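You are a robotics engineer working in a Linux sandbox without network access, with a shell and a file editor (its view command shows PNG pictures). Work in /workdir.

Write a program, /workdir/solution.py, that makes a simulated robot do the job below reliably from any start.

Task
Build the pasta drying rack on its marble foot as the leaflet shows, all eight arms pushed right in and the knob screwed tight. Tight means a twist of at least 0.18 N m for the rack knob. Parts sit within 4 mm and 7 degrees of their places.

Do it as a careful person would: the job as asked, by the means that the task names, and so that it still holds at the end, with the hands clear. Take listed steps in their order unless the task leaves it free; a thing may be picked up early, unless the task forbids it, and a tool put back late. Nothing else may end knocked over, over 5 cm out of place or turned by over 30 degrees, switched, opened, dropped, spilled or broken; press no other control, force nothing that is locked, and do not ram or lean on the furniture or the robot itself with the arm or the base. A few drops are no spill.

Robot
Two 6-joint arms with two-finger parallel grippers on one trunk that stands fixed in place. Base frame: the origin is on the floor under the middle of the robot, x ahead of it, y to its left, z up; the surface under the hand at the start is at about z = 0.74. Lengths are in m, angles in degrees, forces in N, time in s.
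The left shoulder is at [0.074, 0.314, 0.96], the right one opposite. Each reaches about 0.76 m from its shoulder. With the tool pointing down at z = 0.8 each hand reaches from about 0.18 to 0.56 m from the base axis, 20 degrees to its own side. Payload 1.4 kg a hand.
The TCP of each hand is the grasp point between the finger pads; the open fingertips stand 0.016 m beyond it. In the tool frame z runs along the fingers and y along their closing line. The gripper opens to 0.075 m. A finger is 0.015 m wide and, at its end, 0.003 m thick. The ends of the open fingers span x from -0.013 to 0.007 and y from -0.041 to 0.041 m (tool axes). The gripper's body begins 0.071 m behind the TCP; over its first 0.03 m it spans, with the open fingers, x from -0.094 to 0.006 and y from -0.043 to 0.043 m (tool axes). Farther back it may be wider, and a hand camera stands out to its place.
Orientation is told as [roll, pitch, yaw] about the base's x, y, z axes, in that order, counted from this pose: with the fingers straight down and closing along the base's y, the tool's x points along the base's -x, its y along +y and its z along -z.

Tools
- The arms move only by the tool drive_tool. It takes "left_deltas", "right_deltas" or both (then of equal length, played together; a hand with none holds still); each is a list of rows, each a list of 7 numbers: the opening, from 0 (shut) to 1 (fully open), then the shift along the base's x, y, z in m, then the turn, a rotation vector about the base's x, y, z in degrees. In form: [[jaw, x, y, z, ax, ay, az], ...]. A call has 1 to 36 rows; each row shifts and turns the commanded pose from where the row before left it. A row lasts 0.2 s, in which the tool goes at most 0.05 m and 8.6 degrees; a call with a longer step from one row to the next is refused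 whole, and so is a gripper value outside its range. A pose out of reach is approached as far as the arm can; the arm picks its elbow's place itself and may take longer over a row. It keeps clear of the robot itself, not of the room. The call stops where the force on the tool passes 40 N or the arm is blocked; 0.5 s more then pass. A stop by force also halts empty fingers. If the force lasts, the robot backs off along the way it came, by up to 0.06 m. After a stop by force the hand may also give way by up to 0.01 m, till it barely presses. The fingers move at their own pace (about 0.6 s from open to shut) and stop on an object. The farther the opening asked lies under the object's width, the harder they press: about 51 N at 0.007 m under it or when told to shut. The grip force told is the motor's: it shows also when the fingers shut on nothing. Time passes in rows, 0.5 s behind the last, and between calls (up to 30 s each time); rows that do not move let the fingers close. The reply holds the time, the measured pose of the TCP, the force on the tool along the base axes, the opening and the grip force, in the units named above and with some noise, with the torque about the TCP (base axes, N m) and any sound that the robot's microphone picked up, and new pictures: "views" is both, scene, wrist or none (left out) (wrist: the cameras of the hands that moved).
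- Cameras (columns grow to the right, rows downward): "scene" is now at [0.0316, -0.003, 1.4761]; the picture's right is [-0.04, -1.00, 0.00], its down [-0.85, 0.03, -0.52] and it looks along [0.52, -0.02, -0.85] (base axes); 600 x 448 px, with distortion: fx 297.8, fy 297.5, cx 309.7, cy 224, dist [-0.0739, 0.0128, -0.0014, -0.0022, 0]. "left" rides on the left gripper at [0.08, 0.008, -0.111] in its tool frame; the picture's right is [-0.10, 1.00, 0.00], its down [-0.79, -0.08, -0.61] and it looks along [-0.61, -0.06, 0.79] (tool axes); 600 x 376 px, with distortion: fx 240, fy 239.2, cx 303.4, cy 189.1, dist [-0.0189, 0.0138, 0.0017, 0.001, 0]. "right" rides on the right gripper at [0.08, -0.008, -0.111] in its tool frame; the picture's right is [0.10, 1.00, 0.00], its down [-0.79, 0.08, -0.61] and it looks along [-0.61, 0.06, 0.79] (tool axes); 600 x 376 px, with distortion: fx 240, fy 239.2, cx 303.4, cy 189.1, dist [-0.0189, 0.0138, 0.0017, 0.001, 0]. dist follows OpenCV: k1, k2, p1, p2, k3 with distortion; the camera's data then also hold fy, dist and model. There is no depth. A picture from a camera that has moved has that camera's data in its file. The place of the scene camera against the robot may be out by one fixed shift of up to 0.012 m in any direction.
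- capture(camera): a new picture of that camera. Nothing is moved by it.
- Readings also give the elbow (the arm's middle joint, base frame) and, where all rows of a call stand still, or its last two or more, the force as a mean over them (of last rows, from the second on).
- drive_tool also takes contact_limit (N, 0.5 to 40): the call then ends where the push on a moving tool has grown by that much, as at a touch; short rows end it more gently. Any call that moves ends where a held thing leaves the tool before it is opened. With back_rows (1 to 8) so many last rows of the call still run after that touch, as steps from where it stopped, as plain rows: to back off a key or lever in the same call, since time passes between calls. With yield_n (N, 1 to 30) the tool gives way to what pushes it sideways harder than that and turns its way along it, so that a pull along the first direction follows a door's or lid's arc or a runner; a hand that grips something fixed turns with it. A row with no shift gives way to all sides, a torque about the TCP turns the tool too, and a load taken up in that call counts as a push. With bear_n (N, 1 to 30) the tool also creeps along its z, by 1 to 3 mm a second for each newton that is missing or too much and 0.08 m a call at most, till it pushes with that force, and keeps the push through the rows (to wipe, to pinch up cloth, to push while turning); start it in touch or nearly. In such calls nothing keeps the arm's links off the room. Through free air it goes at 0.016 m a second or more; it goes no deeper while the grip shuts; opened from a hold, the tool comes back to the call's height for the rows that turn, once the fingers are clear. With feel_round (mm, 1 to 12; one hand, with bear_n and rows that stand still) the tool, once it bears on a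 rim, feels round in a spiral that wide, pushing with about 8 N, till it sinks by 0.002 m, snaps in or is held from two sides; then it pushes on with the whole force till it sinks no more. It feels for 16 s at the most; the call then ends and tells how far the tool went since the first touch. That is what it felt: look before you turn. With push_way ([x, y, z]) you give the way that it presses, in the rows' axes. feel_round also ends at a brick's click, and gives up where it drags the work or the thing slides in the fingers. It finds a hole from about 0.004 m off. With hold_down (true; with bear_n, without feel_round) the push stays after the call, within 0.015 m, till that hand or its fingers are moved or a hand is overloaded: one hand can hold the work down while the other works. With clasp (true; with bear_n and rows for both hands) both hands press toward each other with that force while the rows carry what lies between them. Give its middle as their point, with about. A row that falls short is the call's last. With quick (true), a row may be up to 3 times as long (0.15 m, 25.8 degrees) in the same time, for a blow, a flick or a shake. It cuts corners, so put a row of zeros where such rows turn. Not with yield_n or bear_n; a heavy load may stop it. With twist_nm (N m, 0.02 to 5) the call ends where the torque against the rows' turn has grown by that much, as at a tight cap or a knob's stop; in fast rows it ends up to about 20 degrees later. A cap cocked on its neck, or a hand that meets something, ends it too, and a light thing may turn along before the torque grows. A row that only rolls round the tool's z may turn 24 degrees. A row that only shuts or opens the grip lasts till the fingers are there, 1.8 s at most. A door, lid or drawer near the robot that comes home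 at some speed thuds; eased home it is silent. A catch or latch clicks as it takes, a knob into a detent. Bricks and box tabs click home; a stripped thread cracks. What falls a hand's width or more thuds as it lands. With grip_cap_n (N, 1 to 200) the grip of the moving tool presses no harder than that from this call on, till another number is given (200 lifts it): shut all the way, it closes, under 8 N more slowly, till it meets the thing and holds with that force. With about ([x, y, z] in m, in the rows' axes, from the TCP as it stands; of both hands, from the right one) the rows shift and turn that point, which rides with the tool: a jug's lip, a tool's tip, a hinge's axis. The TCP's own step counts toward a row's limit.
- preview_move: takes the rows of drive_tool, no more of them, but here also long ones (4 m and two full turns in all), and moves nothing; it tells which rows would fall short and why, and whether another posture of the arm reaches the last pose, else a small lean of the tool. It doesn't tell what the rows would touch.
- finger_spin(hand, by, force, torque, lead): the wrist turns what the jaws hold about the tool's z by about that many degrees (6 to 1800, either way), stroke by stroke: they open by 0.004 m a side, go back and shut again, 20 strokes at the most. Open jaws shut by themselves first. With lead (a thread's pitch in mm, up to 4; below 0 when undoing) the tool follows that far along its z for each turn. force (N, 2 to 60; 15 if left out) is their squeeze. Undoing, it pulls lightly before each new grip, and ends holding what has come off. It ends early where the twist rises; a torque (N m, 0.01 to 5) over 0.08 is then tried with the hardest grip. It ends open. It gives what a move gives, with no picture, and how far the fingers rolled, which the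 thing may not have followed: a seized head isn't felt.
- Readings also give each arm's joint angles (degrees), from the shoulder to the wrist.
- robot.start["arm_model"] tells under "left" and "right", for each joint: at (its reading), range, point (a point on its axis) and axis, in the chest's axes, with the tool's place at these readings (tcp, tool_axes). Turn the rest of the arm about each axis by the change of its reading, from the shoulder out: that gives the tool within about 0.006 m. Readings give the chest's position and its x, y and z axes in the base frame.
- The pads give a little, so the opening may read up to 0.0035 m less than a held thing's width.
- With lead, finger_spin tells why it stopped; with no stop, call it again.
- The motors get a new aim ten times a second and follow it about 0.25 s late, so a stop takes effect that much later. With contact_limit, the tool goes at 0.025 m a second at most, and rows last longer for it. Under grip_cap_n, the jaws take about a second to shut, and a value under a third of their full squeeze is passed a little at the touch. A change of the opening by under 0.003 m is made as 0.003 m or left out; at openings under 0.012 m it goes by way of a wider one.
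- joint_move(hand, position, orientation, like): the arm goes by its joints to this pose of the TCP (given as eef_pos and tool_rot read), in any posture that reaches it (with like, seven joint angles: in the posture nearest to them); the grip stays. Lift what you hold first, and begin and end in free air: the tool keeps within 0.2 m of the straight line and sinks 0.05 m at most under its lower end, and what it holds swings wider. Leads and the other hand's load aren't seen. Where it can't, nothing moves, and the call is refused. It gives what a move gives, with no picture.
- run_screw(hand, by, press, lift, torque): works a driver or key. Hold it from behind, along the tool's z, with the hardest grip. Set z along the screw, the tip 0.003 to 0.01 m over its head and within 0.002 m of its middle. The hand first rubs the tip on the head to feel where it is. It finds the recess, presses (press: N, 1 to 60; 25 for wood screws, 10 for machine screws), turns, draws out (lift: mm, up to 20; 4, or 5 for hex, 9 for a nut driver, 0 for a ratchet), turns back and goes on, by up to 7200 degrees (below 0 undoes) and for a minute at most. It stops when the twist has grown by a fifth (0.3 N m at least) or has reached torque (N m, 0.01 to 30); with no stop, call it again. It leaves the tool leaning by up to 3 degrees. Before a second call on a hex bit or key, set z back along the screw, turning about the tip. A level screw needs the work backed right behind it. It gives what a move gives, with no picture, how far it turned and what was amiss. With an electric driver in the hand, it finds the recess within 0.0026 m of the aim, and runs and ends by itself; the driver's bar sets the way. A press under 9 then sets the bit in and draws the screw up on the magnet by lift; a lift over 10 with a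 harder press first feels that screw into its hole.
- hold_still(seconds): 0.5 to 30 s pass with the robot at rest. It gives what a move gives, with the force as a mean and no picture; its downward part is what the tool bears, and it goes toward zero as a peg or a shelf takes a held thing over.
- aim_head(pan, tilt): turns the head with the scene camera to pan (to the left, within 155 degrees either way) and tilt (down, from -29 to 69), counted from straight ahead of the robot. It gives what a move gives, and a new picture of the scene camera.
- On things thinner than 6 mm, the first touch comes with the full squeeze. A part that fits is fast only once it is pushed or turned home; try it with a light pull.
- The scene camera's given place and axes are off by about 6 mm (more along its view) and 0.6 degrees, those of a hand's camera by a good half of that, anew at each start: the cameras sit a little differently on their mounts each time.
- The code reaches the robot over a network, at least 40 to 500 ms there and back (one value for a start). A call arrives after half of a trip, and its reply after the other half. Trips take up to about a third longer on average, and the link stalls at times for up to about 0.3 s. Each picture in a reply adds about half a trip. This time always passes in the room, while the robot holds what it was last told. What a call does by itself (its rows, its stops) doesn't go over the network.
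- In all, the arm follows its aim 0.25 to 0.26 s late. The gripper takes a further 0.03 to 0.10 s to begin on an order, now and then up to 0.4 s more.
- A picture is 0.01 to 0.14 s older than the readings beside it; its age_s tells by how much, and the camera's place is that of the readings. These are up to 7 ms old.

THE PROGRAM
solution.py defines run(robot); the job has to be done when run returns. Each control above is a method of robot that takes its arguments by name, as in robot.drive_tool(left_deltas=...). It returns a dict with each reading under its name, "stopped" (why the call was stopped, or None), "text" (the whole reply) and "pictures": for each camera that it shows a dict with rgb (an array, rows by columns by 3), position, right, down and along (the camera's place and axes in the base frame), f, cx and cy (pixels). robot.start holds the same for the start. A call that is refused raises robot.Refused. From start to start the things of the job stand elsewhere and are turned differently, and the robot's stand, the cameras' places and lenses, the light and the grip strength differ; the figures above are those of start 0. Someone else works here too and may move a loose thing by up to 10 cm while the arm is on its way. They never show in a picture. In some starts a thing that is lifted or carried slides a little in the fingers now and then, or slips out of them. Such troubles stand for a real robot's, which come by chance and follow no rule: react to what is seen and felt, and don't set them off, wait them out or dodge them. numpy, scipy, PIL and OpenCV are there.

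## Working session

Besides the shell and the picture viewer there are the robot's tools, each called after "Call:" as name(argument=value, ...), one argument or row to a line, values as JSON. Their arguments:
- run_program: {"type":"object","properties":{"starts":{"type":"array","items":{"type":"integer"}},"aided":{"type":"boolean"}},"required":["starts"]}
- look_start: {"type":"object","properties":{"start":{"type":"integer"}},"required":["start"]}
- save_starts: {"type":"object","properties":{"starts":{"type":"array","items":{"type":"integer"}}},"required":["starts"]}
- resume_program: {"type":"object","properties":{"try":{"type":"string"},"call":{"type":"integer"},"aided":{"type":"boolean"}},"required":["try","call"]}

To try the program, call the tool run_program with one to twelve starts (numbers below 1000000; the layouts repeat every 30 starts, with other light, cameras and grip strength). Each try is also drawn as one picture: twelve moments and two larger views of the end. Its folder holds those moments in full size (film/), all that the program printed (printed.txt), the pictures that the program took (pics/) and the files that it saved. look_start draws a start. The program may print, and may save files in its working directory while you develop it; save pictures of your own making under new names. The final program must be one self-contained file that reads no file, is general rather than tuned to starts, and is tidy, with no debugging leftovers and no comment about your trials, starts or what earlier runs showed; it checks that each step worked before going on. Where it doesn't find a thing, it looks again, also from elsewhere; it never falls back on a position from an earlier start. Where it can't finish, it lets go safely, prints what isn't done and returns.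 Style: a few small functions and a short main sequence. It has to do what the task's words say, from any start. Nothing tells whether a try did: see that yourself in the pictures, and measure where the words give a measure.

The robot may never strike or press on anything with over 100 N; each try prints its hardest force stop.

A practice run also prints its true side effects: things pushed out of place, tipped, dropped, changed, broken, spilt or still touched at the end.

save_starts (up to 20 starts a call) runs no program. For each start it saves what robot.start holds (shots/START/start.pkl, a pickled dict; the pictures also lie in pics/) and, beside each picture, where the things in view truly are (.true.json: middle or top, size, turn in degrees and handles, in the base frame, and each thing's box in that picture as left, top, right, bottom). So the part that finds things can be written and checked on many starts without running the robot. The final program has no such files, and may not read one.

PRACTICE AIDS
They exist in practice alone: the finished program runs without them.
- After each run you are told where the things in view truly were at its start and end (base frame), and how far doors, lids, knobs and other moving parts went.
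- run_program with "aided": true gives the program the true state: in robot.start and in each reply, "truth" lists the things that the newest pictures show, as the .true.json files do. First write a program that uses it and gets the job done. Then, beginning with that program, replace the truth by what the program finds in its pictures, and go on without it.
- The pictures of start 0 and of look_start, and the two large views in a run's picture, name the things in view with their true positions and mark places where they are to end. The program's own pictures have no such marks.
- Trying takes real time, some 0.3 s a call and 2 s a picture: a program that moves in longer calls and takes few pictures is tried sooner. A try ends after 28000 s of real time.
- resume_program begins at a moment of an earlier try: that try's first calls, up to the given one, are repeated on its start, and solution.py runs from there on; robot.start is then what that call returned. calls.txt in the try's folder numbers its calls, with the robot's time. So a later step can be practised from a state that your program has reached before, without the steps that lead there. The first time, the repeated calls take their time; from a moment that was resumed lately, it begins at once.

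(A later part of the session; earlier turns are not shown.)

```bash
cd /workdir && cat src/g_cell.py src/h_hand.py
```

```text
# ---------------------------------------------------------------- the robot at its table


class Trouble(Exception):
    """A step did not work out."""


class OutOfReach(Trouble):
    """An arm cannot get to where it should."""


class Lost(Trouble):
    """A part is not where it was thought to be."""

    def __init__(self, part):
        super().__init__(f"the {part.name} is not where it was")
        self.part = part


def tool_at(position, head, pitch, roll=0.0):
    """A tool pose: fingers tilted by pitch from straight down toward the heading, then rolled about themselves."""
    return frame(position, turn(Z * head) @ turn(Y * -pitch) @ TOOL_DOWN @ turn(Z * roll))


def shifted(pose, shift):
    return frame(pose[:3, 3] + shift, pose[:3, :3])


def swung(pose, centre, angle):
    """The pose turned about the upright through a point."""
    return frame(centre, turn(Z * angle)) @ frame(-np.asarray(centre)) @ pose


def span(stops):
    """The length of a way through these postures, in degrees."""
    return np.abs(np.diff(stops, axis=0) * [1.5, 1.5, 1.5, 1, 1, 0.7]).max(1, initial=0).sum()


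def short_way(first, last, free):
    """Postures that lead from the first to the last by free stretches, found by growing ways from both ends."""
    if free(first, last):
        return [first, last]
    random, trees, found = np.random.default_rng(0), ([[first]], [[last]]), []
    for attempt in range(700):
        stop = first + (last - first) * random.random() + random.normal(0, min(6 + attempt / 8, 30), 6)
        stop, links = np.clip(stop, JOINT_RANGE[:, 0] + 6, JOINT_RANGE[:, 1] - 6), []
        for ways in trees:
            way = min(ways, key=lambda way: span(way) + 1.5 * span([way[-1], stop]))
            if free(way[-1], stop):
                links.append(way + [stop])
                ways.append(links[-1])
        if len(links) == 2:
            found.append(links[0] + links[1][-2::-1])
            if len(found) >= 8 or attempt > 200:
                break
    return min(found, key=span, default=None)


class Cell:
    """The robot's arms and cameras, and the parts found so far."""

    def __init__(self, robot):
        self.robot, self.belief = robot, Belief()
        self.left, self.right = self.arms = [Arm(self.belief, name, robot.start) for name in ("left", "right")]
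        self.head = Body(self.belief, "scene")
        self.parts, self.rack, self.right_in, self.greys, self.awkward = [], {}, set(), {}, [0 * Z]
        self.table, self.site, self.tight = None, None, False
        self.random, self.setbacks = np.random.default_rng(0), 0
        for name, data in robot.start["pictures"].items():
            self.greys[name] = Picture(data).grey

    def on(self, holder):
        return [part for part in self.parts if part.rides_on(holder)]

    def loose(self, name=None):
        """The parts that lie about, the nearest first."""
        return sorted((part for part in self.parts if part.holder is None and name in (None, part.name)),
                      key=lambda part: part.position[0])

    def forget(self, part):
        gone = self.on(part)
        self.parts = [other for other in self.parts if other not in gone]
        self.rack = {name: other for name, other in self.rack.items() if other not in gone}

    def other(self, arm):
        return self.left if arm is self.right else self.right

    def call(self, control, **arguments):
        try:
            reply = getattr(self.robot, control)(**arguments)
        except self.robot.Refused as refusal:
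            raise Trouble(f"{control} was refused: {refusal}") from None
        for arm in self.arms:
            if arm.name + "_eef_pos" in reply:
                arm.take_readings(reply)
        for arm in self.arms:
            if arm.load and arm.gap < arm.width - 0.005:
                part, arm.load = arm.load, None
                self.forget(part)
                raise Lost(part)
        return reply

    # ------------------------------------------------------------ seeing

    def picture(self, camera):
        picture = Picture(self.call("capture", camera=camera.name)["pictures"][camera.name], self.greys[camera.name])
        self.greys[camera.name] = picture.grey
        return picture

    def view(self, camera, picture, without=None):
        back = inv(camera.pose)
        solids = [planes @ inv(back @ part.pose) for part in self.parts if part is not without
                  for planes in part.shape.solids]
        balls = moved(np.vstack([arm.balls() for arm in self.arms]), back) + [0, 0, 0, 0.001]
        return View(picture, solids, balls[balls[:, 2] > 2.2 * balls[:, 3]])

    def measure(self, camera, picture, part, shape=None):
        """Learns from a part's outline. True if it is there, False if it is not, None if it is out of sight."""
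        def relative():
            return inv(camera.pose) @ part.pose
        root, gain = self.belief.doubt(relative, part.slots ^ camera.slots)
        fit = Fit(self.view(camera, picture, part), shape or part.shape, relative(), root)
        self.fit = fit
        if fit.count < 14:
            return None
        slippery = part.shape is DOWEL and part.holder is None  # its long edges fit even when it is far off along them
        if fit.quality < (0.74 - 0.04 * self.setbacks if slippery else 0.42) or np.linalg.norm(fit.x) > 6:
            return False
        self.belief.learn(gain, fit)
        return True

    def missing(self):
        """How many parts of each kind are not accounted for."""
        counts = {name: kind.count - sum(part.name == name for part in self.parts) for name, kind in KINDS.items()}
        return {name: count for name, count in counts.items() if count}

    def covered(self, camera, picture):
        """The pixels whose wood belongs to known parts."""
        whole = picture.silhouette([c for part in self.parts for c in part.shape.at(inv(camera.pose) @ part.pose).corners])
        return whole | band(whole, 0, 1.5)

    def survey(self):
        """Turns the head to the table, and finds the table and the parts on it."""
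        reply = self.call("aim_head", pan=-8, tilt=56)
        picture = Picture(reply["pictures"]["scene"], self.greys["scene"])
        self.head.place(None, picture.pose, spreads(7, 0.6))
        self.table = table_top(picture, picture.pose)
        self.search(self.head, picture)

    def take_stock(self, camera, doubted=None):
        """Measures the loose parts in view and looks for missing ones. A doubted part is sought anew unless it is plain."""
        picture = self.picture(camera)
        for part in sorted(self.loose(), key=lambda part: part.shape is not FOOT):
            if part is doubted and (part.name.endswith("hub") or not self.measure(camera, picture, part)):
                self.forget(part)
            elif part is not doubted:
                self.measure(camera, picture, part)
        self.search(camera, picture)

    def search(self, camera, picture):
        """Looks for missing parts in a picture, and adds them, the plainest first."""
        for least in (1.55, 1.25):
            view, covered = self.view(camera, picture), self.covered(camera, picture)
            fits = [(name, fit) for name, count in self.missing().items()
                    for fit in sightings(KINDS[name], view, camera.pose, covered, self.table, count + 3)]
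            while fits:
                merits = [merit(KINDS[name], picture, fit, covered) for name, fit in fits]
                name, fit = fits[np.argmax(merits)]
                if max(merits) < least:
                    break
                self.add(name, camera.pose @ fit.pose)
                L('found', name, '%.2f' % max(merits), vs_truth(self.parts[-1]))
                self.measure(camera, picture, self.parts[-1])
                fits = [pair for pair, value in zip(fits, merits)
                        if value >= least and pair[0] in self.missing() and pair[1] is not fit]
                covered = self.covered(camera, picture)

    def add(self, name, pose):
        part = Body(self.belief, name, KINDS[name].shape)
        if name == "marble foot":
            part.place(None, standing(*pose[:2, 3], TABLE, bearing(pose[:3, 0])), 6 * ON_TABLE * [1, 1, 0.2, 0.2, 0.2, 1])
        else:
            part.place(None, pose, 1.3 * KINDS[name].spread)
        self.parts.append(part)

    def look(self, camera, *parts):
        picture = self.picture(camera)
        return [self.measure(camera, picture, part) for part in parts]

    def confirm(self, cameras, part, *others):
        """Makes sure that at least one of the cameras sees a part where it should be."""
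        for _ in range(2):
            if any([self.look(camera, *others, part)[-1] for camera in cameras]):
                return
            part.loosen(0.5 * part.slack)
            for camera in cameras:
                camera.holder.unsettle(2)
        raise Lost(part)

    # ------------------------------------------------------------ room to move

    def clearance_test(self, arm, ignore=(), gap=None, floor=BOARD_TOP):
        """A function telling how near the arm, with what it holds, comes to anything at a tool pose."""
        held = self.on(arm)
        points = np.vstack([np.zeros((0, 3))] + [carry(inv(arm.pose) @ part.pose, part.shape.edges[::7, :3])
                                                 for part in held if part not in ignore])
        solids = [planes @ inv(part.pose) for part in self.parts if part not in held and part not in ignore
                  for planes in part.shape.solids] + [STAND, np.array([[0, 0, 1, -floor]])]
        starts, planes = np.cumsum([0] + [len(s) for s in solids[:-1]]), np.vstack(solids)
        others = np.vstack([self.other(arm).balls() + [0, 0, 0, 0.01], column_balls(-arm.side)])
        hand = np.vstack([hand_balls(arm.gap if gap is None else gap, arm.side), np.c_[points, np.zeros(len(points))]])

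        def clearance(pose):
            ends = moved(hand, pose)
            balls = np.vstack([ends, link_balls(joints_for(pose, arm.side)[0], arm.side)])
            apart = np.maximum.reduceat(balls[:, :3] @ planes[:, :3].T + planes[:, 3], starts, 1).min(1) - balls[:, 3]
            return min(apart.min(), room_between(balls, others), room_between(ends, column_balls(arm.side)))
        return clearance

    def route(self, arm, goal):
        """Tool poses to the goal along straight stretches of joint travel that keep clear of everything."""
        clearance = self.clearance_test(arm)
        ends = [(pose[:3, 3], clearance(pose) - 0.003) for pose in (arm.pose, goal)]
        farthest = max(0.72, arm.pose[0, 3] + 0.02, goal[0, 3] + 0.02)

        def stretch(a, b):
            return (linkage(joints, arm.side)[0] for joints in np.linspace(a, b, int(span([a, b]) / 4) + 2)[1:])

        def free(a, b):
            return all(pose[0, 3] < farthest and clearance(pose) > min(
                0.022, *(room + 0.15 * np.linalg.norm(pose[:3, 3] - end) for end, room in ends))
                for pose in stretch(a, b))

        stops = short_way(*(joints_for(pose, arm.side)[0] for pose in (arm.pose, goal)), free)
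        if stops is None:
            raise OutOfReach(f"no free way for the {arm.name} arm")
        return [pose for a, b in zip(stops, stops[1:]) for pose in stretch(a, b)]

    # ------------------------------------------------------------ moving

    def rows(self, arm, poses, pace):
        rows, read = [], arm.read
        for pose in poses:
            step = step_between(read, read := arm.reading_for(pose))
            count = max(1, int(np.ceil(max(np.linalg.norm(step[:3]), np.linalg.norm(step[3:]) / 180) / pace)))
            rows += [[arm.jaw, *(step / count).tolist()]] * count
        return rows

    def drive(self, arm, poses, pace=0.04, **options):
        """Takes the tool through the poses, by at most pace (m) a row. Gives the reason if it was stopped."""
        rows = self.rows(arm, poses, pace) + [[arm.jaw, 0, 0, 0, 0, 0, 0]] * 2
        for first in range(0, len(rows), 36):
            reply = self.call("drive_tool", **{arm.name + "_deltas": rows[first:first + 36]}, **options)
            if reply["stopped"] or "out of reach" in reply["text"]:
                return reply["stopped"] or "out of reach"
        return None

    def travel(self, arm, goal):
        stopped = self.drive(arm, self.route(arm, goal))
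        if stopped:
            raise Trouble(f"the {arm.name} arm was stopped: {stopped}")

    def stay(self, arm, seconds, **options):
        rows = [[arm.jaw, 0, 0, 0, 0, 0, 0]] * int(np.clip(seconds / 0.2, 1, 36))
        return self.call("drive_tool", **{arm.name + "_deltas": rows}, **options)

    def set_jaw(self, arm, gap, **options):
        arm.jaw = gap / FULL_GAP
        self.stay(arm, 0, **options)

    def park(self, arm):
        aside = tool_at((0.19, 0.56 * arm.side, 0.99), 50 * arm.side, 15)
        if np.linalg.norm(step_between(arm.pose, aside)[:3]) > 0.03:
            self.travel(arm, aside)
# ---------------------------------------------------------------- finding, taking and bringing things

IN_HAND = spreads(np.array([1.2, 0.3, 1.2]), np.array([0.4, 1.5, 0.4]))
SLIDE = spreads(np.array([2.0, 0.0, 2.0]), np.array([0.0, 3.0, 0.0]))
LOOKOUTS = ((0.35, -0.45), (0.62, -0.4), (0.66, -0.1), (0.33, -0.12), (0.35, 0.3), (0.62, 0.35), (0.66, 0.05))


def bearing_from(arm, point):
    return bearing(point - shoulder(arm.side))


def yaw_of(part):
    return bearing(part.pose[:3, 0])


def hand_heading(pose):
    return bearing(pose[:3, 2] - pose[:3, 0])


def behind(pose, distance):
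    return pose @ frame(-Z * distance)


def spare(arm, pose):
    return joints_for(arm.reading_for(pose), arm.side)[1]


def tool_for(arm, part, pose):
    """Where the tool must be for the part that it holds to be at that pose."""
    return pose @ inv(part.pose) @ arm.pose


def cheapest(cell, arm, options, ignore=(), gap=None, floor=BOARD_TOP, margin=0.002):
    """Of (cost, poses, choice) options, the choice whose poses are all in reach and have room, at least cost."""
    clearance, best = cell.clearance_test(arm, ignore, gap, floor), (np.inf, None)
    options = [(cost + cell.random.random() * 8 * cell.setbacks, poses, choice) for cost, poses, choice in options]
    for cost, poses, choice in sorted(options, key=lambda option: option[0]):
        if cost >= best[0]:
            break
        if min(joints_for(pose, arm.side)[1] for pose in poses) > -8:
            reach = min(spare(arm, pose) for pose in poses)
            room = min(clearance(pose) for pose in poses) if reach > 2 else -1
            if room > -0.008:
                cost += 3 * max(0, 12 - reach) + 1e4 * max(0, margin - room) + 500 * max(0, margin + 0.012 - room)
                best = min(best, (cost, choice), key=lambda pair: pair[0])
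    if best[1] is None:
        raise OutOfReach(f"the {arm.name} arm has no way to reach there")
    return best[1]


def glide(cell, arm, *poses, pace=0.015):
    stopped = cell.drive(arm, poses, pace)
    if stopped:
        raise Trouble(f"the {arm.name} arm was stopped: {stopped}")


def settle(cell, arm, goal, within=0.001):
    """Creeps to a goal, since the soft joints leave the tool a little off its command."""
    for share in (1.0, 0.7, 0.5, 0.5):
        miss = step_between(arm.pose, goal)
        if np.linalg.norm(miss[:3]) < within and np.linalg.norm(miss[3:]) < 700 * within:
            return
        glide(cell, arm, nudged(arm.pose, share * miss))


def watch(cell, arm, point, head, pitch, distance=0.14):
    """Puts an idle hand where its camera sees the point from about that direction."""
    options = []
    for swing, tilt, far in product((0, -15, 15, -30, 30, -45, 45, -70, 70), (0, -10, 10, -20, 20, 30), (0, 0.03, 0.06)):
        facing = behind(tool_at(point, head + swing, pitch + tilt), distance + far)
        for aside in (0, -30, 30):
            pose = swung(facing, carry(facing, HAND_CAMERA), aside)
            options.append((abs(swing) + abs(tilt) + 400 * far + abs(aside) / 2, [pose], pose))
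    arm.jaw = 1.0
    cell.travel(arm, cheapest(cell, arm, options, gap=FULL_GAP, margin=0.025))


def look_round(cell):
    """Has the cameras search the table for missing parts, from one place after another."""
    yield
    for arm in cell.arms:
        cell.park(arm)
    cell.take_stock(cell.head)
    yield
    for x, y in LOOKOUTS:
        arm, spot = cell.left if y > 0 else cell.right, np.array([x, y, TABLE])
        if arm.load is None:
            with suppress(OutOfReach):
                watch(cell, arm, spot, bearing_from(arm, spot), 25, 0.2)
                cell.take_stock(arm.camera)
                yield


def find(cell, arm, name):
    """A loose part of that name, just seen from close by. Those that gave trouble come last."""
    for _ in look_round(cell):
        for part in sorted(cell.loose(name), key=lambda part: sum(cdist([part.position], cell.awkward)[0] < 0.02))[:3]:
            middle = carry(part.pose, part.shape.edges[:, :3].mean(0))
            watch(cell, arm, middle, bearing_from(arm, middle), 25, 0.22 if part.shape in (FOOT, POST) else 0.13)
            known = [other for other in cell.loose(name) if other is not part]
            cell.take_stock(arm.camera, part)
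            new = [found for found in cell.loose(name) if found not in known]
            found = min(new, key=lambda found: np.linalg.norm(found.position - part.position), default=None)
            if found and np.linalg.norm(found.position - part.position) < 0.2:
                cell.awkward.append(found.position)
                return found
    raise Trouble(f"the {name} was not found")


def short_of(pose, distance, steep):
    """A pose on the way in: along the fingers, or more from above."""
    return shifted(pose, distance * unit(steep * Z - pose[:3, 2]))


def close_in(cell, arm, part, grip, gap, steep=0):
    """Brings the open fingers around a part, looking on the way."""
    arm.jaw = gap / FULL_GAP
    cell.travel(arm, short_of(part.pose @ grip, 0.08, steep))
    for distance in (0.04, 0.003):
        cell.confirm([arm.camera], part)
        glide(cell, arm, short_of(part.pose @ grip, distance, steep))
    settle(cell, arm, part.pose @ grip, 0.0015)


def shut_on(cell, arm, part, grip, width):
    """Shuts the fingers on a part, which they centre and square between them."""
    off = step_between(np.eye(4), inv(arm.pose) @ part.pose @ grip) * [1, 0, 1, 0, 1, 0]
    cell.set_jaw(arm, 0.0)
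    if abs(arm.gap - width) > 0.004:
        cell.set_jaw(arm, min(width + 0.015, FULL_GAP))
        raise Lost(part)
    part.place(arm, arm.pose @ nudged(np.eye(4), off) @ inv(grip), IN_HAND, about=(0, 0, 0))
    arm.load, arm.width = part, width


def take(cell, arm, name, grips_of, width, gap):
    """Picks up a part of that name by the best of its (cost, tool pose) grips, unless the hand holds it already."""
    if arm.load is None:
        part = find(cell, arm, name)
        floor = np.clip(part.shape.at(part.pose).edges[:, 2].min(), TABLE, BOARD_TOP)
        options = [(cost + 4 * steep, [short_of(pose, back, steep) for back in (0, 0.02, 0.045, 0.08)],
                    (inv(part.pose) @ pose, steep)) for cost, pose in grips_of(cell, part) for steep in (0, 2)]
        grip, steep = cheapest(cell, arm, options, [part], gap, floor)
        close_in(cell, arm, part, grip, gap, steep)
        shut_on(cell, arm, part, grip, width)
        arm.taken_at = arm.pose
        cell.drive(arm, [shifted(arm.pose, Z * 0.025), short_of(shifted(arm.pose, Z * 0.04), 0.03, steep)], 0.012)
        picture = cell.picture(arm.camera)
        if cell.measure(arm.camera, picture, part) is False:
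            part.loosen(5 * SLIDE)
            cell.measure(arm.camera, picture, part)
    return arm.load


def put_back(cell, arm):
    """Lays the part in a hand down where it was taken."""
    part = arm.load
    cell.travel(arm, shifted(arm.taken_at, Z * 0.04))
    glide(cell, arm, shifted(arm.taken_at, Z * 0.001), pace=0.008)
    release(cell, arm, None, part.pose, KINDS[part.name].spread, min(arm.width + 0.016, FULL_GAP))
    glide(cell, arm, behind(arm.pose, 0.06))


class Sides:
    """Takes the left hand's camera to one side of a point after the other, for a view in depth."""

    def __init__(self, cell, point, *heads):
        self.cell, self.point, self.heads = cell, point, heads

    def __iter__(self):
        self.heads = self.heads[::-1]
        for head in self.heads:
            watch(self.cell, self.cell.left, self.point, head, 40)
            L('side', round(head), round(bearing(self.point - self.cell.left.camera.position)))
            yield self.cell.left.camera


def hold_in_view(cell, cameras, part):
    """Measures the rack and a carried part, which may have slid in the fingers. The first camera has to see the part."""
    for slide in (1, 4, 7):
        part.loosen(slide * SLIDE)
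        seen = np.array([cell.look(camera, *cell.rack.values(), part) for camera in cameras]) == 1
        if not seen[:, :-1].any():
            raise Lost(cell.rack["marble foot"])
        if seen[0, -1]:
            return
        part.holder.unsettle(1)
    raise Lost(part)


class Fitting:
    """The part in a hand and its seat on a base. It goes in along a way; its tip meets the base `mouth` short of the seat."""

    def __init__(self, arm, base, seat, mouth, way=-Z, tip=0 * Z):
        self.arm, self.part, self.base, self.seat, self.mouth, self.way, self.tip = arm, arm.load, base, seat, mouth, way, tip
        self.aim = np.zeros(3)

    def tool(self, short, aside=0):
        """The tool's pose when the part is that far short of its seat."""
        return tool_for(self.arm, self.part, self.base.pose @ self.seat @ frame(self.aim + aside - self.way * short))

    def miss(self):
        """How far the tip is short of its seat, and how far it is off its way."""
        tip = carry(inv(self.base.pose @ self.seat) @ self.part.pose, self.tip) - self.tip - self.aim
        return -tip @ self.way, np.linalg.norm(np.cross(tip, self.way))


def line_up(cell, fitting, cameras, within):
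    """Brings a part to the mouth of its seat. The steps all go one way, so the joints' friction doesn't put it aside."""
    arm = fitting.arm
    fitting.aim = np.cross(fitting.way, cell.random.normal(0, 0.0003 * min(cell.setbacks, 3), 3))
    for _ in range(3):
        for ahead, looks in ((0.019, False), (0.012, True), (0.007, False), (0.003, True)):
            glide(cell, arm, fitting.tool(fitting.mouth + ahead))
            if looks:
                hold_in_view(cell, cameras, fitting.part)
        L('line up', mm(fitting.miss()), mm(step_between(arm.pose, fitting.tool(fitting.mouth + ahead))))
        if fitting.miss()[1] < within:
            return
    if fitting.miss()[1] > within + 0.001:
        raise Trouble(f"the {fitting.part.name} could not be lined up")


def lead_in(cell, fitting, eye, short, slack, sway=0.0):
    """Moves a part from the mouth until it is that far short of its seat, swaying in a growing spiral so that it doesn't
    jam. Backs out if it is seen to lag by more than the slack."""
    arm = fitting.arm
    glide(cell, arm, fitting.tool(fitting.mouth - 0.002), pace=0.003)
    spiral = [fitting.tool(short + (1 - share) * (fitting.mouth - 0.002 - short), turn(fitting.way * 1080 * share) @ Y * sway * share)
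              for share in np.linspace(0, 1, 25 if sway else 1)[1:]]
    glide(cell, arm, *spiral, fitting.tool(short), pace=0.003)
    shaken(cell, arm)
    hold_in_view(cell, [eye], fitting.part)
    L('to go', short, mm(fitting.miss()))
    if fitting.miss()[0] > short + slack:
        glide(cell, arm, fitting.tool(fitting.mouth + 0.02), pace=0.008)
        shaken(cell, arm)
        raise Trouble(f"the {fitting.part.name} caught on the way in")


def shaken(cell, arm):
    """Allows for what a touch does to the rack, whose parts have play, and to the arm."""
    arm.unsettle(0.5)
    for part in cell.rack.values():
        part.loosen(0.5 * part.slack)


def release(cell, arm, holder, pose, spread, gap, about=None):
    """Opens the fingers, and notes where the part should come to rest."""
    arm.load.place(holder, pose, spread, about)
    arm.load = None
    cell.set_jaw(arm, gap)


def draw_back(cell, arm, back, up):
    glide(cell, arm, shifted(arm.pose, up * Z - back * heading(hand_heading(arm.pose))))
```

```bash
cd /workdir && cat src/i_job.py src/j_main.py
```

```text
# ---------------------------------------------------------------- foot and post

IN_SOCKET = spreads(0.4, np.array([0.6, 0.6, 2.5]))
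ON_POST = spreads(np.array([0.5, 0.5, 0.8]), np.array([1.8, 1.8, 3.0]))
IN_HOLE = spreads(0.7, np.array([1.2, 1.2, 2.2]))
UPWARD = spreads(np.array([0, 0, 3.0]), 0)
POST_DROP = 0.02


def learn_arms(cell):
    """Finds the parts, and learns the arms' flaws from pictures of the foot in different postures."""
    for arm in cell.arms:
        cell.park(arm)
    cell.survey()
    for arm in cell.arms:
        foot = find(cell, arm, "marble foot")
        for swing, pitch, roll, distance in ((0, 45, 0, 0.17), (40, 60, 30, 0.14), (-40, 60, -30, 0.14),
                                             (0, 75, 0, 0.28), (-25, 30, 50, 0.13), (25, 35, -50, 0.2)):
            centre = foot.position + Z * BLOCK_TOP
            pose = behind(tool_at(centre, bearing_from(arm, centre) + swing, pitch, roll), distance)
            if spare(arm, pose) > 4 and cell.clearance_test(arm)(pose) > 0.02:
                cell.travel(arm, pose)
                cell.confirm([arm.camera], foot)
        cell.park(arm)
    cell.take_stock(cell.head)


def choose_site(cell):
    """A free place between the two boards where both hands can work."""
    left = np.median([part.position[1] for part in cell.loose("rack arm")] or [0.28])
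    right = np.median([part.position[1] for part in cell.loose("rack post")] or [-0.3])
    others = np.vstack([part.shape.at(part.pose).edges[:, :3] for part in cell.loose() if part.shape is not FOOT])

    def cost(site):
        room = cdist([site], others).min()
        return np.hypot(site[0] - 0.455, site[1] - np.clip((left + right - 0.05) / 2, -0.12, -0.03)) + 3 * max(0, 0.13 - room)
    return min((np.array([x, y, TABLE]) for x in np.arange(0.38, 0.58, 0.01) for y in np.arange(-0.2, 0.1, 0.01)), key=cost)


def place_foot(cell):
    """Slides the foot to its site, square to the right arm."""
    if cell.site is None:
        cell.site = choose_site(cell)
    arm = cell.left if cell.right.load or (cell.loose("marble foot") or [cell.right])[0].pose[1, 3] > 0.05 else cell.right
    foot = find(cell, arm, "marble foot")
    angle, options = wrap(bearing_from(cell.right, cell.site) - yaw_of(foot), 90), []
    for head in yaw_of(foot) + np.arange(0, 360, 90):
        for pitch in (25, 35, 45, 52):
            start = tool_at(foot.position + Z * 0.046, head, pitch)
            end = tool_at(cell.site + Z * 0.046, head + angle, pitch)
            options.append((pitch / 5, [start, shifted(start, Z * 0.07), end, shifted(end, Z * 0.07)], start))
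    grip = inv(foot.pose) @ cheapest(cell, arm, options, [foot], FULL_GAP)
    close_in(cell, arm, foot, grip, FULL_GAP)
    shut_on(cell, arm, foot, grip, 0.056)
    cell.look(arm.camera, foot)
    cell.drive(arm, [shifted(swung(arm.pose, foot.position, angle), (cell.site - foot.position) * [1, 1, 0])], 0.012)
    release(cell, arm, None, standing(*foot.position[:2], TABLE, yaw_of(foot)), 2 * ON_TABLE, FULL_GAP)
    draw_back(cell, arm, 0, 0.07)
    cell.confirm([arm.camera], foot)
    if np.linalg.norm(foot.position - cell.site) > 0.03:
        raise Trouble("the foot did not come along")
    cell.rack = {"marble foot": foot}
    if arm is cell.left:
        cell.park(arm)


def best_seat(cell, arm, part, base, height, period, lifts):
    """The upright pose on a base, turned as the fit allows, that suits the holding hand best."""
    options = []
    for angle in range(0, 360, period):
        seat = standing(0, 0, height, angle)
        tool = tool_for(arm, part, base.pose @ seat)
        cost = abs(wrap(hand_heading(tool) - bearing_from(arm, base.position))) / 3
        options.append((cost, [shifted(tool, Z * up) for up in lifts], seat))
    return cheapest(cell, arm, options, cell.parts)


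def post_grips(cell, post):
    """Grips between the cradles, leaning so that the arm can also stand the post up."""
    foot = cell.rack["marble foot"]
    for along in (0.104, 0.112):
        for pitch in (-12, -9, -6, -4):
            upright = tool_at(foot.position + Z * (POST_DROP + SOCKET_FLOOR + along),
                              bearing_from(cell.right, foot.position), 90 + pitch)
            if (reach := spare(cell.right, upright)) > 3:
                yield 3 * max(0, 14 - reach), tool_at(carry(post.pose, Z * along) + Z * 0.001, bearing(post.pose[:3, 2]), pitch)


def fit_post(cell):
    """Sets the post's tenon into the socket, and lets it slide home between loose fingers."""
    if not cell.rack:
        place_foot(cell)
    arm, eye, foot = cell.right, cell.left.camera, cell.rack["marble foot"]
    if "rack post" not in cell.rack:
        post = take(cell, arm, "rack post", post_grips, 0.028, 0.042)
        seat = best_seat(cell, arm, post, foot, SOCKET_FLOOR, 90, (POST_DROP, 0.06))
        fitting = Fitting(arm, foot, seat, BLOCK_TOP - SOCKET_FLOOR)
        cell.travel(arm, fitting.tool(0.06))
        sides = Sides(cell, foot.position + Z * 0.065, hand_heading(arm.pose) - 150, hand_heading(arm.pose) - 75)
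        hold_in_view(cell, sides, post)
        line_up(cell, fitting, sides, 0.001)
        lead_in(cell, fitting, eye, POST_DROP, 0.005)
        let_settle(cell, fitting, IN_SOCKET, 0.036, 0.06)
    check_seated(cell, cell.rack["rack post"])


def let_settle(cell, fitting, spread, *gaps):
    """Lets a part go, to slide onto its seat, and takes the hand away."""
    cell.rack[fitting.part.name] = fitting.part
    release(cell, fitting.arm, fitting.base, fitting.base.pose @ fitting.seat, spread, gaps[0])
    for gap in gaps[1:]:
        cell.set_jaw(fitting.arm, gap)
    draw_back(cell, fitting.arm, 0.055, 0.03)


def check_seated(cell, part):
    part.loosen(UPWARD)
    cell.confirm([cell.left.camera, cell.right.camera], part, *(other for other in cell.rack.values() if other is not part))
    L('seated', mm(part.offset))
    if part.offset[2] > 0.003:
        raise Trouble(f"the {part.name} is not down on its seat")


# ---------------------------------------------------------------- hubs, spacer, washer and knob

# height of its middle on the post, degrees after which its fit repeats, width, height of the pads over its middle
RINGS = {"light hub": (SHOULDER + 0.015, 90, 0.06, 0.005), "wooden spacer": (SHOULDER + 0.05, 30, 0.034, 0.008),
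         "dark hub": (SHOULDER + 0.085, 90, 0.06, 0.005), "wooden washer": (SHOULDER + 0.104, 30, 0.044, 0.001),
         "rack knob": (SHOULDER + 0.123, 10, 0.034, 0.0)}


def ring_grips(_, part):
    """Grips from behind and above; flatter ones, with the fingertips only, reach farther."""
    _, period, _, pads = RINGS[part.name]
    holes = 45 * (part.name == "dark hub")
    return [(cost + 2000 * up + 6 * (period == 90 and angle % 90 != holes),
             behind(part.pose @ tool_at(Z * (pads + up), angle, pitch), back))
            for angle in range(0, 360, 45 if period == 90 else 15) for up in (0, 0.003)
            for cost, pitch, back in ((0, 48, 0.006), (6, 42, 0.006), (5, 53, 0.006), (20, 34, 0.005), (25, 56, 0.012),
                                      (50, 56, 0.018))]


def bring_over_post(cell, name, rise=0.0):
    """Takes a part and holds it in line with the post, just over its stud."""
    arm, eye, post = cell.right, cell.left.camera, cell.rack["rack post"]
    height, period, width, _ = RINGS[name]
    part = take(cell, arm, name, ring_grips, width, min(width + 0.018, FULL_GAP))
    mouth = POST_TOP - part.shape.edges[:, 2].min() - height - rise
    seat = best_seat(cell, arm, part, post, height + rise, period, (min(mouth, 0.03), mouth + 0.025))
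    fitting = Fitting(arm, post, seat, mouth)
    cell.travel(arm, fitting.tool(mouth + 0.025))
    watch(cell, cell.left, carry(post.pose, Z * (POST_TOP - 0.02)), hand_heading(arm.pose) - 90, 65)
    hold_in_view(cell, [eye, arm.camera], part)
    line_up(cell, fitting, [eye, arm.camera], 0.0007)
    return fitting


def slip_on(cell, name):
    """Leads a ring down the post as far as the hand has room, and lets it go."""
    arm = cell.right
    if name not in cell.rack:
        fitting = bring_over_post(cell, name)
        clearance = cell.clearance_test(arm, [fitting.part])
        lowest = next((up for up in np.arange(0.001, 0.06, 0.002) if clearance(fitting.tool(up)) > 0.002), 0.06)
        lead_in(cell, fitting, cell.left.camera, min(lowest, fitting.mouth - 0.012), 0.007)
        let_settle(cell, fitting, ON_POST, min(arm.width + 0.02, FULL_GAP))
    check_seated(cell, cell.rack[name])


def set_knob(cell):
    """Sets the knob onto the stud, down to where its thread begins."""
    if "rack knob" not in cell.rack:
        fitting = bring_over_post(cell, "rack knob", 0.008)
        lead_in(cell, fitting, cell.left.camera, -0.003, 0.0055)
        let_settle(cell, fitting, spreads(0.5, 1.0), 0.045)
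    check_seated(cell, cell.rack["rack knob"])


def tighten_knob(cell):
    """Turns the knob stroke by stroke, until two strokes in a row end against its twist."""
    arm, post, knob = cell.right, cell.rack["rack post"], cell.rack["rack knob"]
    middle, stops = bearing_from(arm, post.position), 0
    if cell.tight:
        return

    def grip(head):
        return behind(tool_at(knob.position + Z * 0.0035, head, 48), 0.004)
    close_in(cell, arm, knob, inv(knob.pose) @ grip(middle), 0.045)
    for _ in range(40):
        cell.drive(arm, [grip(head) for head in np.linspace(hand_heading(arm.pose), middle + 50, 15)], 0.045)
        cell.look(arm.camera, cell.rack["dark hub"], cell.rack["wooden washer"], knob)
        L('start', mm(step_between(arm.pose, grip(middle + 50))))
        settle(cell, arm, grip(middle + 50), 0.0018)
        cell.set_jaw(arm, 0.0)
        if abs(arm.gap - 0.034) > 0.004:
            raise Lost(knob)
        stopped = cell.drive(arm, [grip(head) for head in np.linspace(middle + 50, middle - 50, 45 if stops else 22)[1:]],
                             0.045, twist_nm=0.3)
        turned = middle + 50 - hand_heading(arm.pose)
        L('stroke', round(turned), stopped, G.reply['right_torque'])
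        stops = stops + 1 if stopped and "torque" in stopped else 0
        cell.set_jaw(arm, 0.045)
        knob.rest = shifted(knob.rest, -Z * min(THREAD_PITCH * turned / 360, knob_gap(cell) + 0.0005))
        if stops >= 2 and turned < 25:
            break
    draw_back(cell, arm, 0.05, 0.03)
    knob.loosen(UPWARD)
    cell.confirm([cell.left.camera, arm.camera], knob, cell.rack["dark hub"], cell.rack["wooden washer"])
    L('knob gap', knob_gap(cell))
    if stops < 2 or knob_gap(cell) > 0.002:
        raise Trouble("the knob is not tight")
    cell.tight = True


def knob_gap(cell):
    return (inv(cell.rack["wooden washer"].pose) @ cell.rack["rack knob"].pose)[2, 3] - 0.019


# ---------------------------------------------------------------- the arms

SHORT = 0.0017, 0.0022, 0.003
DROOP = frame(X * 0.07, turn(Y * -3)) @ frame(-X * 0.07)


def holes_of(hub):
    """The seats of a hub's four arms; their x runs into the holes."""
    skew = 45 if hub.name == "dark hub" else 0
    return [standing(0, 0, 0, skew + 90 * k) @ frame(X * (HUB_FACE + ARM_END - HOLE_DEPTH), turn(Z * 180))
            for k in range(4)]


def dowel_in(cell, hub, seat):
    return next((part for part in cell.on(hub) if np.linalg.norm(part.position - carry(hub.pose, seat[:3, 3])) < 0.04), None)


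def dowel_grips(_, dowel):
    """Grips behind the middle, from either end."""
    return [(abs(pitch - 45) + abs(lean) / 2 + 2000 * up,
             behind(frame(dowel.position - 0.025 * tip, turn(tip * lean)) @ tool_at(Z * up, bearing(tip), pitch), 0.005))
            for tip in (dowel.pose[:3, 0], -dowel.pose[:3, 0]) for pitch in (38, 45, 50)
            for lean in range(-30, 31, 10) for up in (0, 0.002, 0.005, 0.008)]


def take_dowel(cell):
    """Takes a dowel, and counts its x toward the fingertips and its z upward from them."""
    arm = cell.left
    dowel = take(cell, arm, "rack arm", dowel_grips, 0.012, 0.026)
    tip = dowel.pose[:3, 0] * np.sign(dowel.pose[:3, 0] @ arm.pose[:3, 2])
    up = unit(np.cross(tip, arm.pose[:3, 1]))
    dowel.rest = dowel.rest @ frame(rotation=dowel.pose[:3, :3].T @ np.c_[tip, np.cross(up, tip), up])
    return dowel


def turn_rack(cell, last, angle):
    """Turns the rack by its top, by a stroke that ends with the hand at about that heading."""
    arm, foot = cell.right, cell.rack["marble foot"]
    handle = cell.rack.get("dark hub", cell.rack["rack post"])
    height, gap = (SPINDLE_TOP - 0.016, 0.04) if handle.shape is POST else (0.009, FULL_GAP)
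    flats = 90 * round((last - min(angle, 90) - yaw_of(handle)) / 90)
    close_in(cell, arm, handle, behind(tool_at(Z * height, flats, 48), 0.004), gap)
    cell.set_jaw(arm, 0.0)
    angle, start, centre, cell.tight = min(angle, 97), arm.pose, foot.position, False
    home = np.clip(cell.site - centre, -0.015, 0.015) * [1, 1, 0]
    cell.drive(arm, [shifted(swung(start, centre, share * (angle + 5)), share * home)
                     for share in np.linspace(0, 1, int(abs(angle) / 5.5) + 2)[1:]], 0.034)
    cell.drive(arm, [swung(arm.pose, centre, -3)])
    angle = wrap(hand_heading(arm.pose) - hand_heading(start)) - 2
    foot.place(None, standing(*(centre + home)[:2], TABLE, yaw_of(foot) + angle), ON_TABLE * [4, 4, 0.4, 0.8, 0.8, 4])
    for part in cell.on(foot):
        part.jostle()
    cell.set_jaw(arm, gap)
    glide(cell, arm, behind(arm.pose, 0.05))


def present(cell, hub, seats):
    """Turns the nearest of these holes toward the left hand, and has the right hand watch it. Gives its seat."""
    dark = hub.name == "dark hub"
    last = bearing_from(cell.right, cell.site) + (50 if dark else 42)
    way = last - (135 if dark else 90)
    for _ in range(5):
        angle, seat = min((((way - bearing((hub.pose @ seat)[:3, 0]) + 20) % 360 - 20, seat) for seat in seats),
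                          key=lambda pair: pair[0])
        if abs(angle) < 14:
            break
        turn_rack(cell, last, angle)
    head = bearing((hub.pose @ seat)[:3, 0])
    options = [(400 * far + abs(pitch - 48) - 200 * up, [pose], pose)
               for far, pitch, up in product((0.07, 0.1, 0.13, 0.16), (48, 56, 64), (0.045, 0.02, 0))
               for pose in [behind(tool_at(hub.position + Z * up, head + 90, pitch), far)]]
    cell.right.jaw = 0.4
    cell.travel(cell.right, cheapest(cell, cell.right, options, gap=0.03, margin=0.008))
    cell.confirm([cell.right.camera], hub, cell.rack["rack post"], cell.rack["marble foot"])
    return seat


def short_by(dowel, hub, seat):
    """How far a dowel is from the bottom of its hole."""
    return -(inv(hub.pose @ seat) @ dowel.pose)[0, 3]


def gauge(cell, camera, picture, dowel, seat):
    """Measures how deep a dowel sits, by its free end. Tells whether the dowel was seen, and whether its end was."""
    whole = cell.measure(camera, picture, dowel)
    dowel.loosen(np.r_[0.004 * np.abs(seat[:3, 0]), 0, 0, 0])
    return whole, cell.measure(camera, picture, dowel, FREE_END)


def push_home(cell, fitting, limit):
    """Pushes the held dowel in, so far that the rack's play is taken up, and lets go."""
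    arm, eye, hub, dowel, seat = cell.left, cell.right.camera, fitting.base, fitting.part, fitting.seat
    glide(cell, arm, fitting.tool(-0.008), pace=0.003)
    L('pushed', mm(fitting.miss()))
    release(cell, arm, hub, hub.pose @ seat @ DROOP, IN_HOLE, 0.03, about=carry(seat, X * 0.07))
    glide(cell, arm, behind(arm.pose, 0.06))
    shaken(cell, arm)
    picture = cell.picture(eye)
    cell.measure(eye, picture, hub)
    whole, end = gauge(cell, eye, picture, dowel, seat)
    if not any([whole, end, cell.look(arm.camera, hub, dowel)[1]]):
        cell.forget(dowel)
        raise Lost(dowel)
    L('in', end, mm(-(inv(hub.pose @ seat) @ dowel.pose)[:3, 3]))
    if short_by(dowel, hub, seat) < limit and (end or limit > SHORT[0]):
        cell.right_in.add(dowel)


def fit_dowel(cell, hub, seats):
    arm, eye = cell.left, cell.right.camera
    dowel = take_dowel(cell)
    fitting = Fitting(arm, hub, present(cell, hub, seats), HOLE_DEPTH, X, X * ARM_END)
    cell.travel(arm, shifted(fitting.tool(0.06), Z * 0.02))
    hold_in_view(cell, [eye, arm.camera], dowel)
    line_up(cell, fitting, [eye, arm.camera], 0.001)
    lead_in(cell, fitting, eye, 0.005, 0.008, sway=0.0025)
    push_home(cell, fitting, SHORT[0])
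    cell.setbacks = 0


def push_again(cell, hub, seats):
    """Takes a close look at a dowel that may stand out, and pushes it until it is right in."""
    arm, eye, seat = cell.left, cell.right.camera, present(cell, hub, seats)
    dowel, grip = dowel_in(cell, hub, seat), behind(tool_at(-0.025 * X, 0, 45), 0.005)
    whole, end = gauge(cell, eye, cell.picture(eye), dowel, seat)
    L('close look', whole, end, short_by(dowel, hub, seat))
    if not whole and not end and not cell.look(cell.head, dowel)[0]:
        cell.forget(dowel)
        return
    if end and short_by(dowel, hub, seat) < 0.0012:
        cell.right_in.add(dowel)
    for limit in SHORT[1:]:
        if dowel not in cell.right_in:
            close_in(cell, arm, dowel, grip, 0.03)
            shut_on(cell, arm, dowel, grip, 0.012)
            cell.look(arm.camera, dowel)
            push_home(cell, Fitting(arm, hub, seat, HOLE_DEPTH, X, X * ARM_END), limit)


def fit_arms(cell, name):
    """Fills the holes of a hub, and pushes again on any arm that is not known to be right in."""
    hub = cell.rack[name]
    for _ in range(14):
        dowels = [(dowel_in(cell, hub, seat), seat) for seat in holes_of(hub)]
        doubtful = [seat for dowel, seat in dowels if dowel and dowel not in cell.right_in]
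        empty = [seat for dowel, seat in dowels if dowel is None]
        if doubtful and cell.left.load is None:
            push_again(cell, hub, doubtful)
        elif empty:
            fit_dowel(cell, hub, empty)
        else:
            return
    raise Trouble(f"not all arms are right in the {name}")


def survey_arms(cell):
    """Looks at the whole rack from above, and notes the arms that may have worked loose."""
    for arm in cell.arms:
        cell.park(arm)
    picture = cell.picture(cell.head)
    for part in cell.on(cell.rack["marble foot"]):
        part.loosen(part.slack * [0.5, 0.5, 0.5, 0.3, 0.3, 1])
        cell.measure(cell.head, picture, part)
    for hub in cell.rack["light hub"], cell.rack["dark hub"]:
        for seat in holes_of(hub):
            dowel = dowel_in(cell, hub, seat)
            if dowel and not (all(gauge(cell, cell.head, picture, dowel, seat)) and short_by(dowel, hub, seat) < SHORT[1]):
                cell.right_in.discard(dowel)
            L('check', dowel and round(1000 * short_by(dowel, hub, seat), 1), dowel in cell.right_in)
# ---------------------------------------------------------------- the job

STEPS = (("finding the parts", learn_arms), ("placing the foot", place_foot), ("the post", fit_post),
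         ("the light hub", slip_on, "light hub"), ("the lower arms", fit_arms, "light hub"),
         ("the spacer", slip_on, "wooden spacer"), ("the dark hub", slip_on, "dark hub"),
         ("the upper arms", fit_arms, "dark hub"), ("the washer", slip_on, "wooden washer"),
         ("the knob", set_knob), ("tightening the knob", tighten_knob), ("checking the arms", survey_arms),
         ("the upper arms' last push", fit_arms, "dark hub"), ("the lower arms' last push", fit_arms, "light hub"),
         ("the knob's last twist", tighten_knob))


def back_off(cell, arm):
    """Frees a hand from whatever it is near, keeping what it carries."""
    if arm.load is None and arm.jaw == 0:
        cell.set_jaw(arm, min(arm.gap + 0.015, FULL_GAP))
    clearance = cell.clearance_test(arm)
    if clearance(arm.pose) < 0.02:
        ways = [behind(arm.pose, 0.05), shifted(arm.pose, Z * 0.05),
                shifted(arm.pose, -0.05 * heading(hand_heading(arm.pose)))]
        cell.drive(arm, [max(ways, key=lambda pose: clearance(pose) + min(spare(arm, pose), 0))], 0.012)


def persist(cell, step, *arguments):
    """Does a step, beginning it anew after a setback."""
    cell.setbacks = 0
    for _ in range(20):
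        try:
            return step(cell, *arguments)
        except Trouble as trouble:
            L('TROUBLE', repr(trouble), [f.name for f in traceback.extract_tb(trouble.__traceback__)][1:])
            reason, crowded = str(trouble), isinstance(trouble, OutOfReach)
            if isinstance(trouble, Lost) and list(cell.rack.values()) == [trouble.part]:
                cell.rack = {}
        for arm in cell.arms:
            with suppress(Trouble):
                back_off(cell, arm)
                if arm.load and cell.setbacks % 3 == 2:
                    put_back(cell, arm)
                if crowded and not arm.load:
                    cell.park(arm)
        cell.setbacks += 1
        if cell.setbacks > 6:
            break
    raise Trouble(reason)


def clear_hands(cell):
    for arm in cell.arms:
        with suppress(Trouble):
            back_off(cell, arm)
            if arm.load:
                put_back(cell, arm)
            cell.park(arm)


def run(robot):
    cell = Cell(robot)
    for index, (_, step, *arguments) in enumerate(STEPS):
        try:
            persist(cell, step, *arguments)
        except Trouble as trouble:
            print(f"Stopped: {trouble}. Not done:", ", ".join(title for title, *_ in STEPS[index:]))
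            break
    else:
        print("The rack is built: all eight arms are in and the knob is tight.")
    clear_hands(cell)
```

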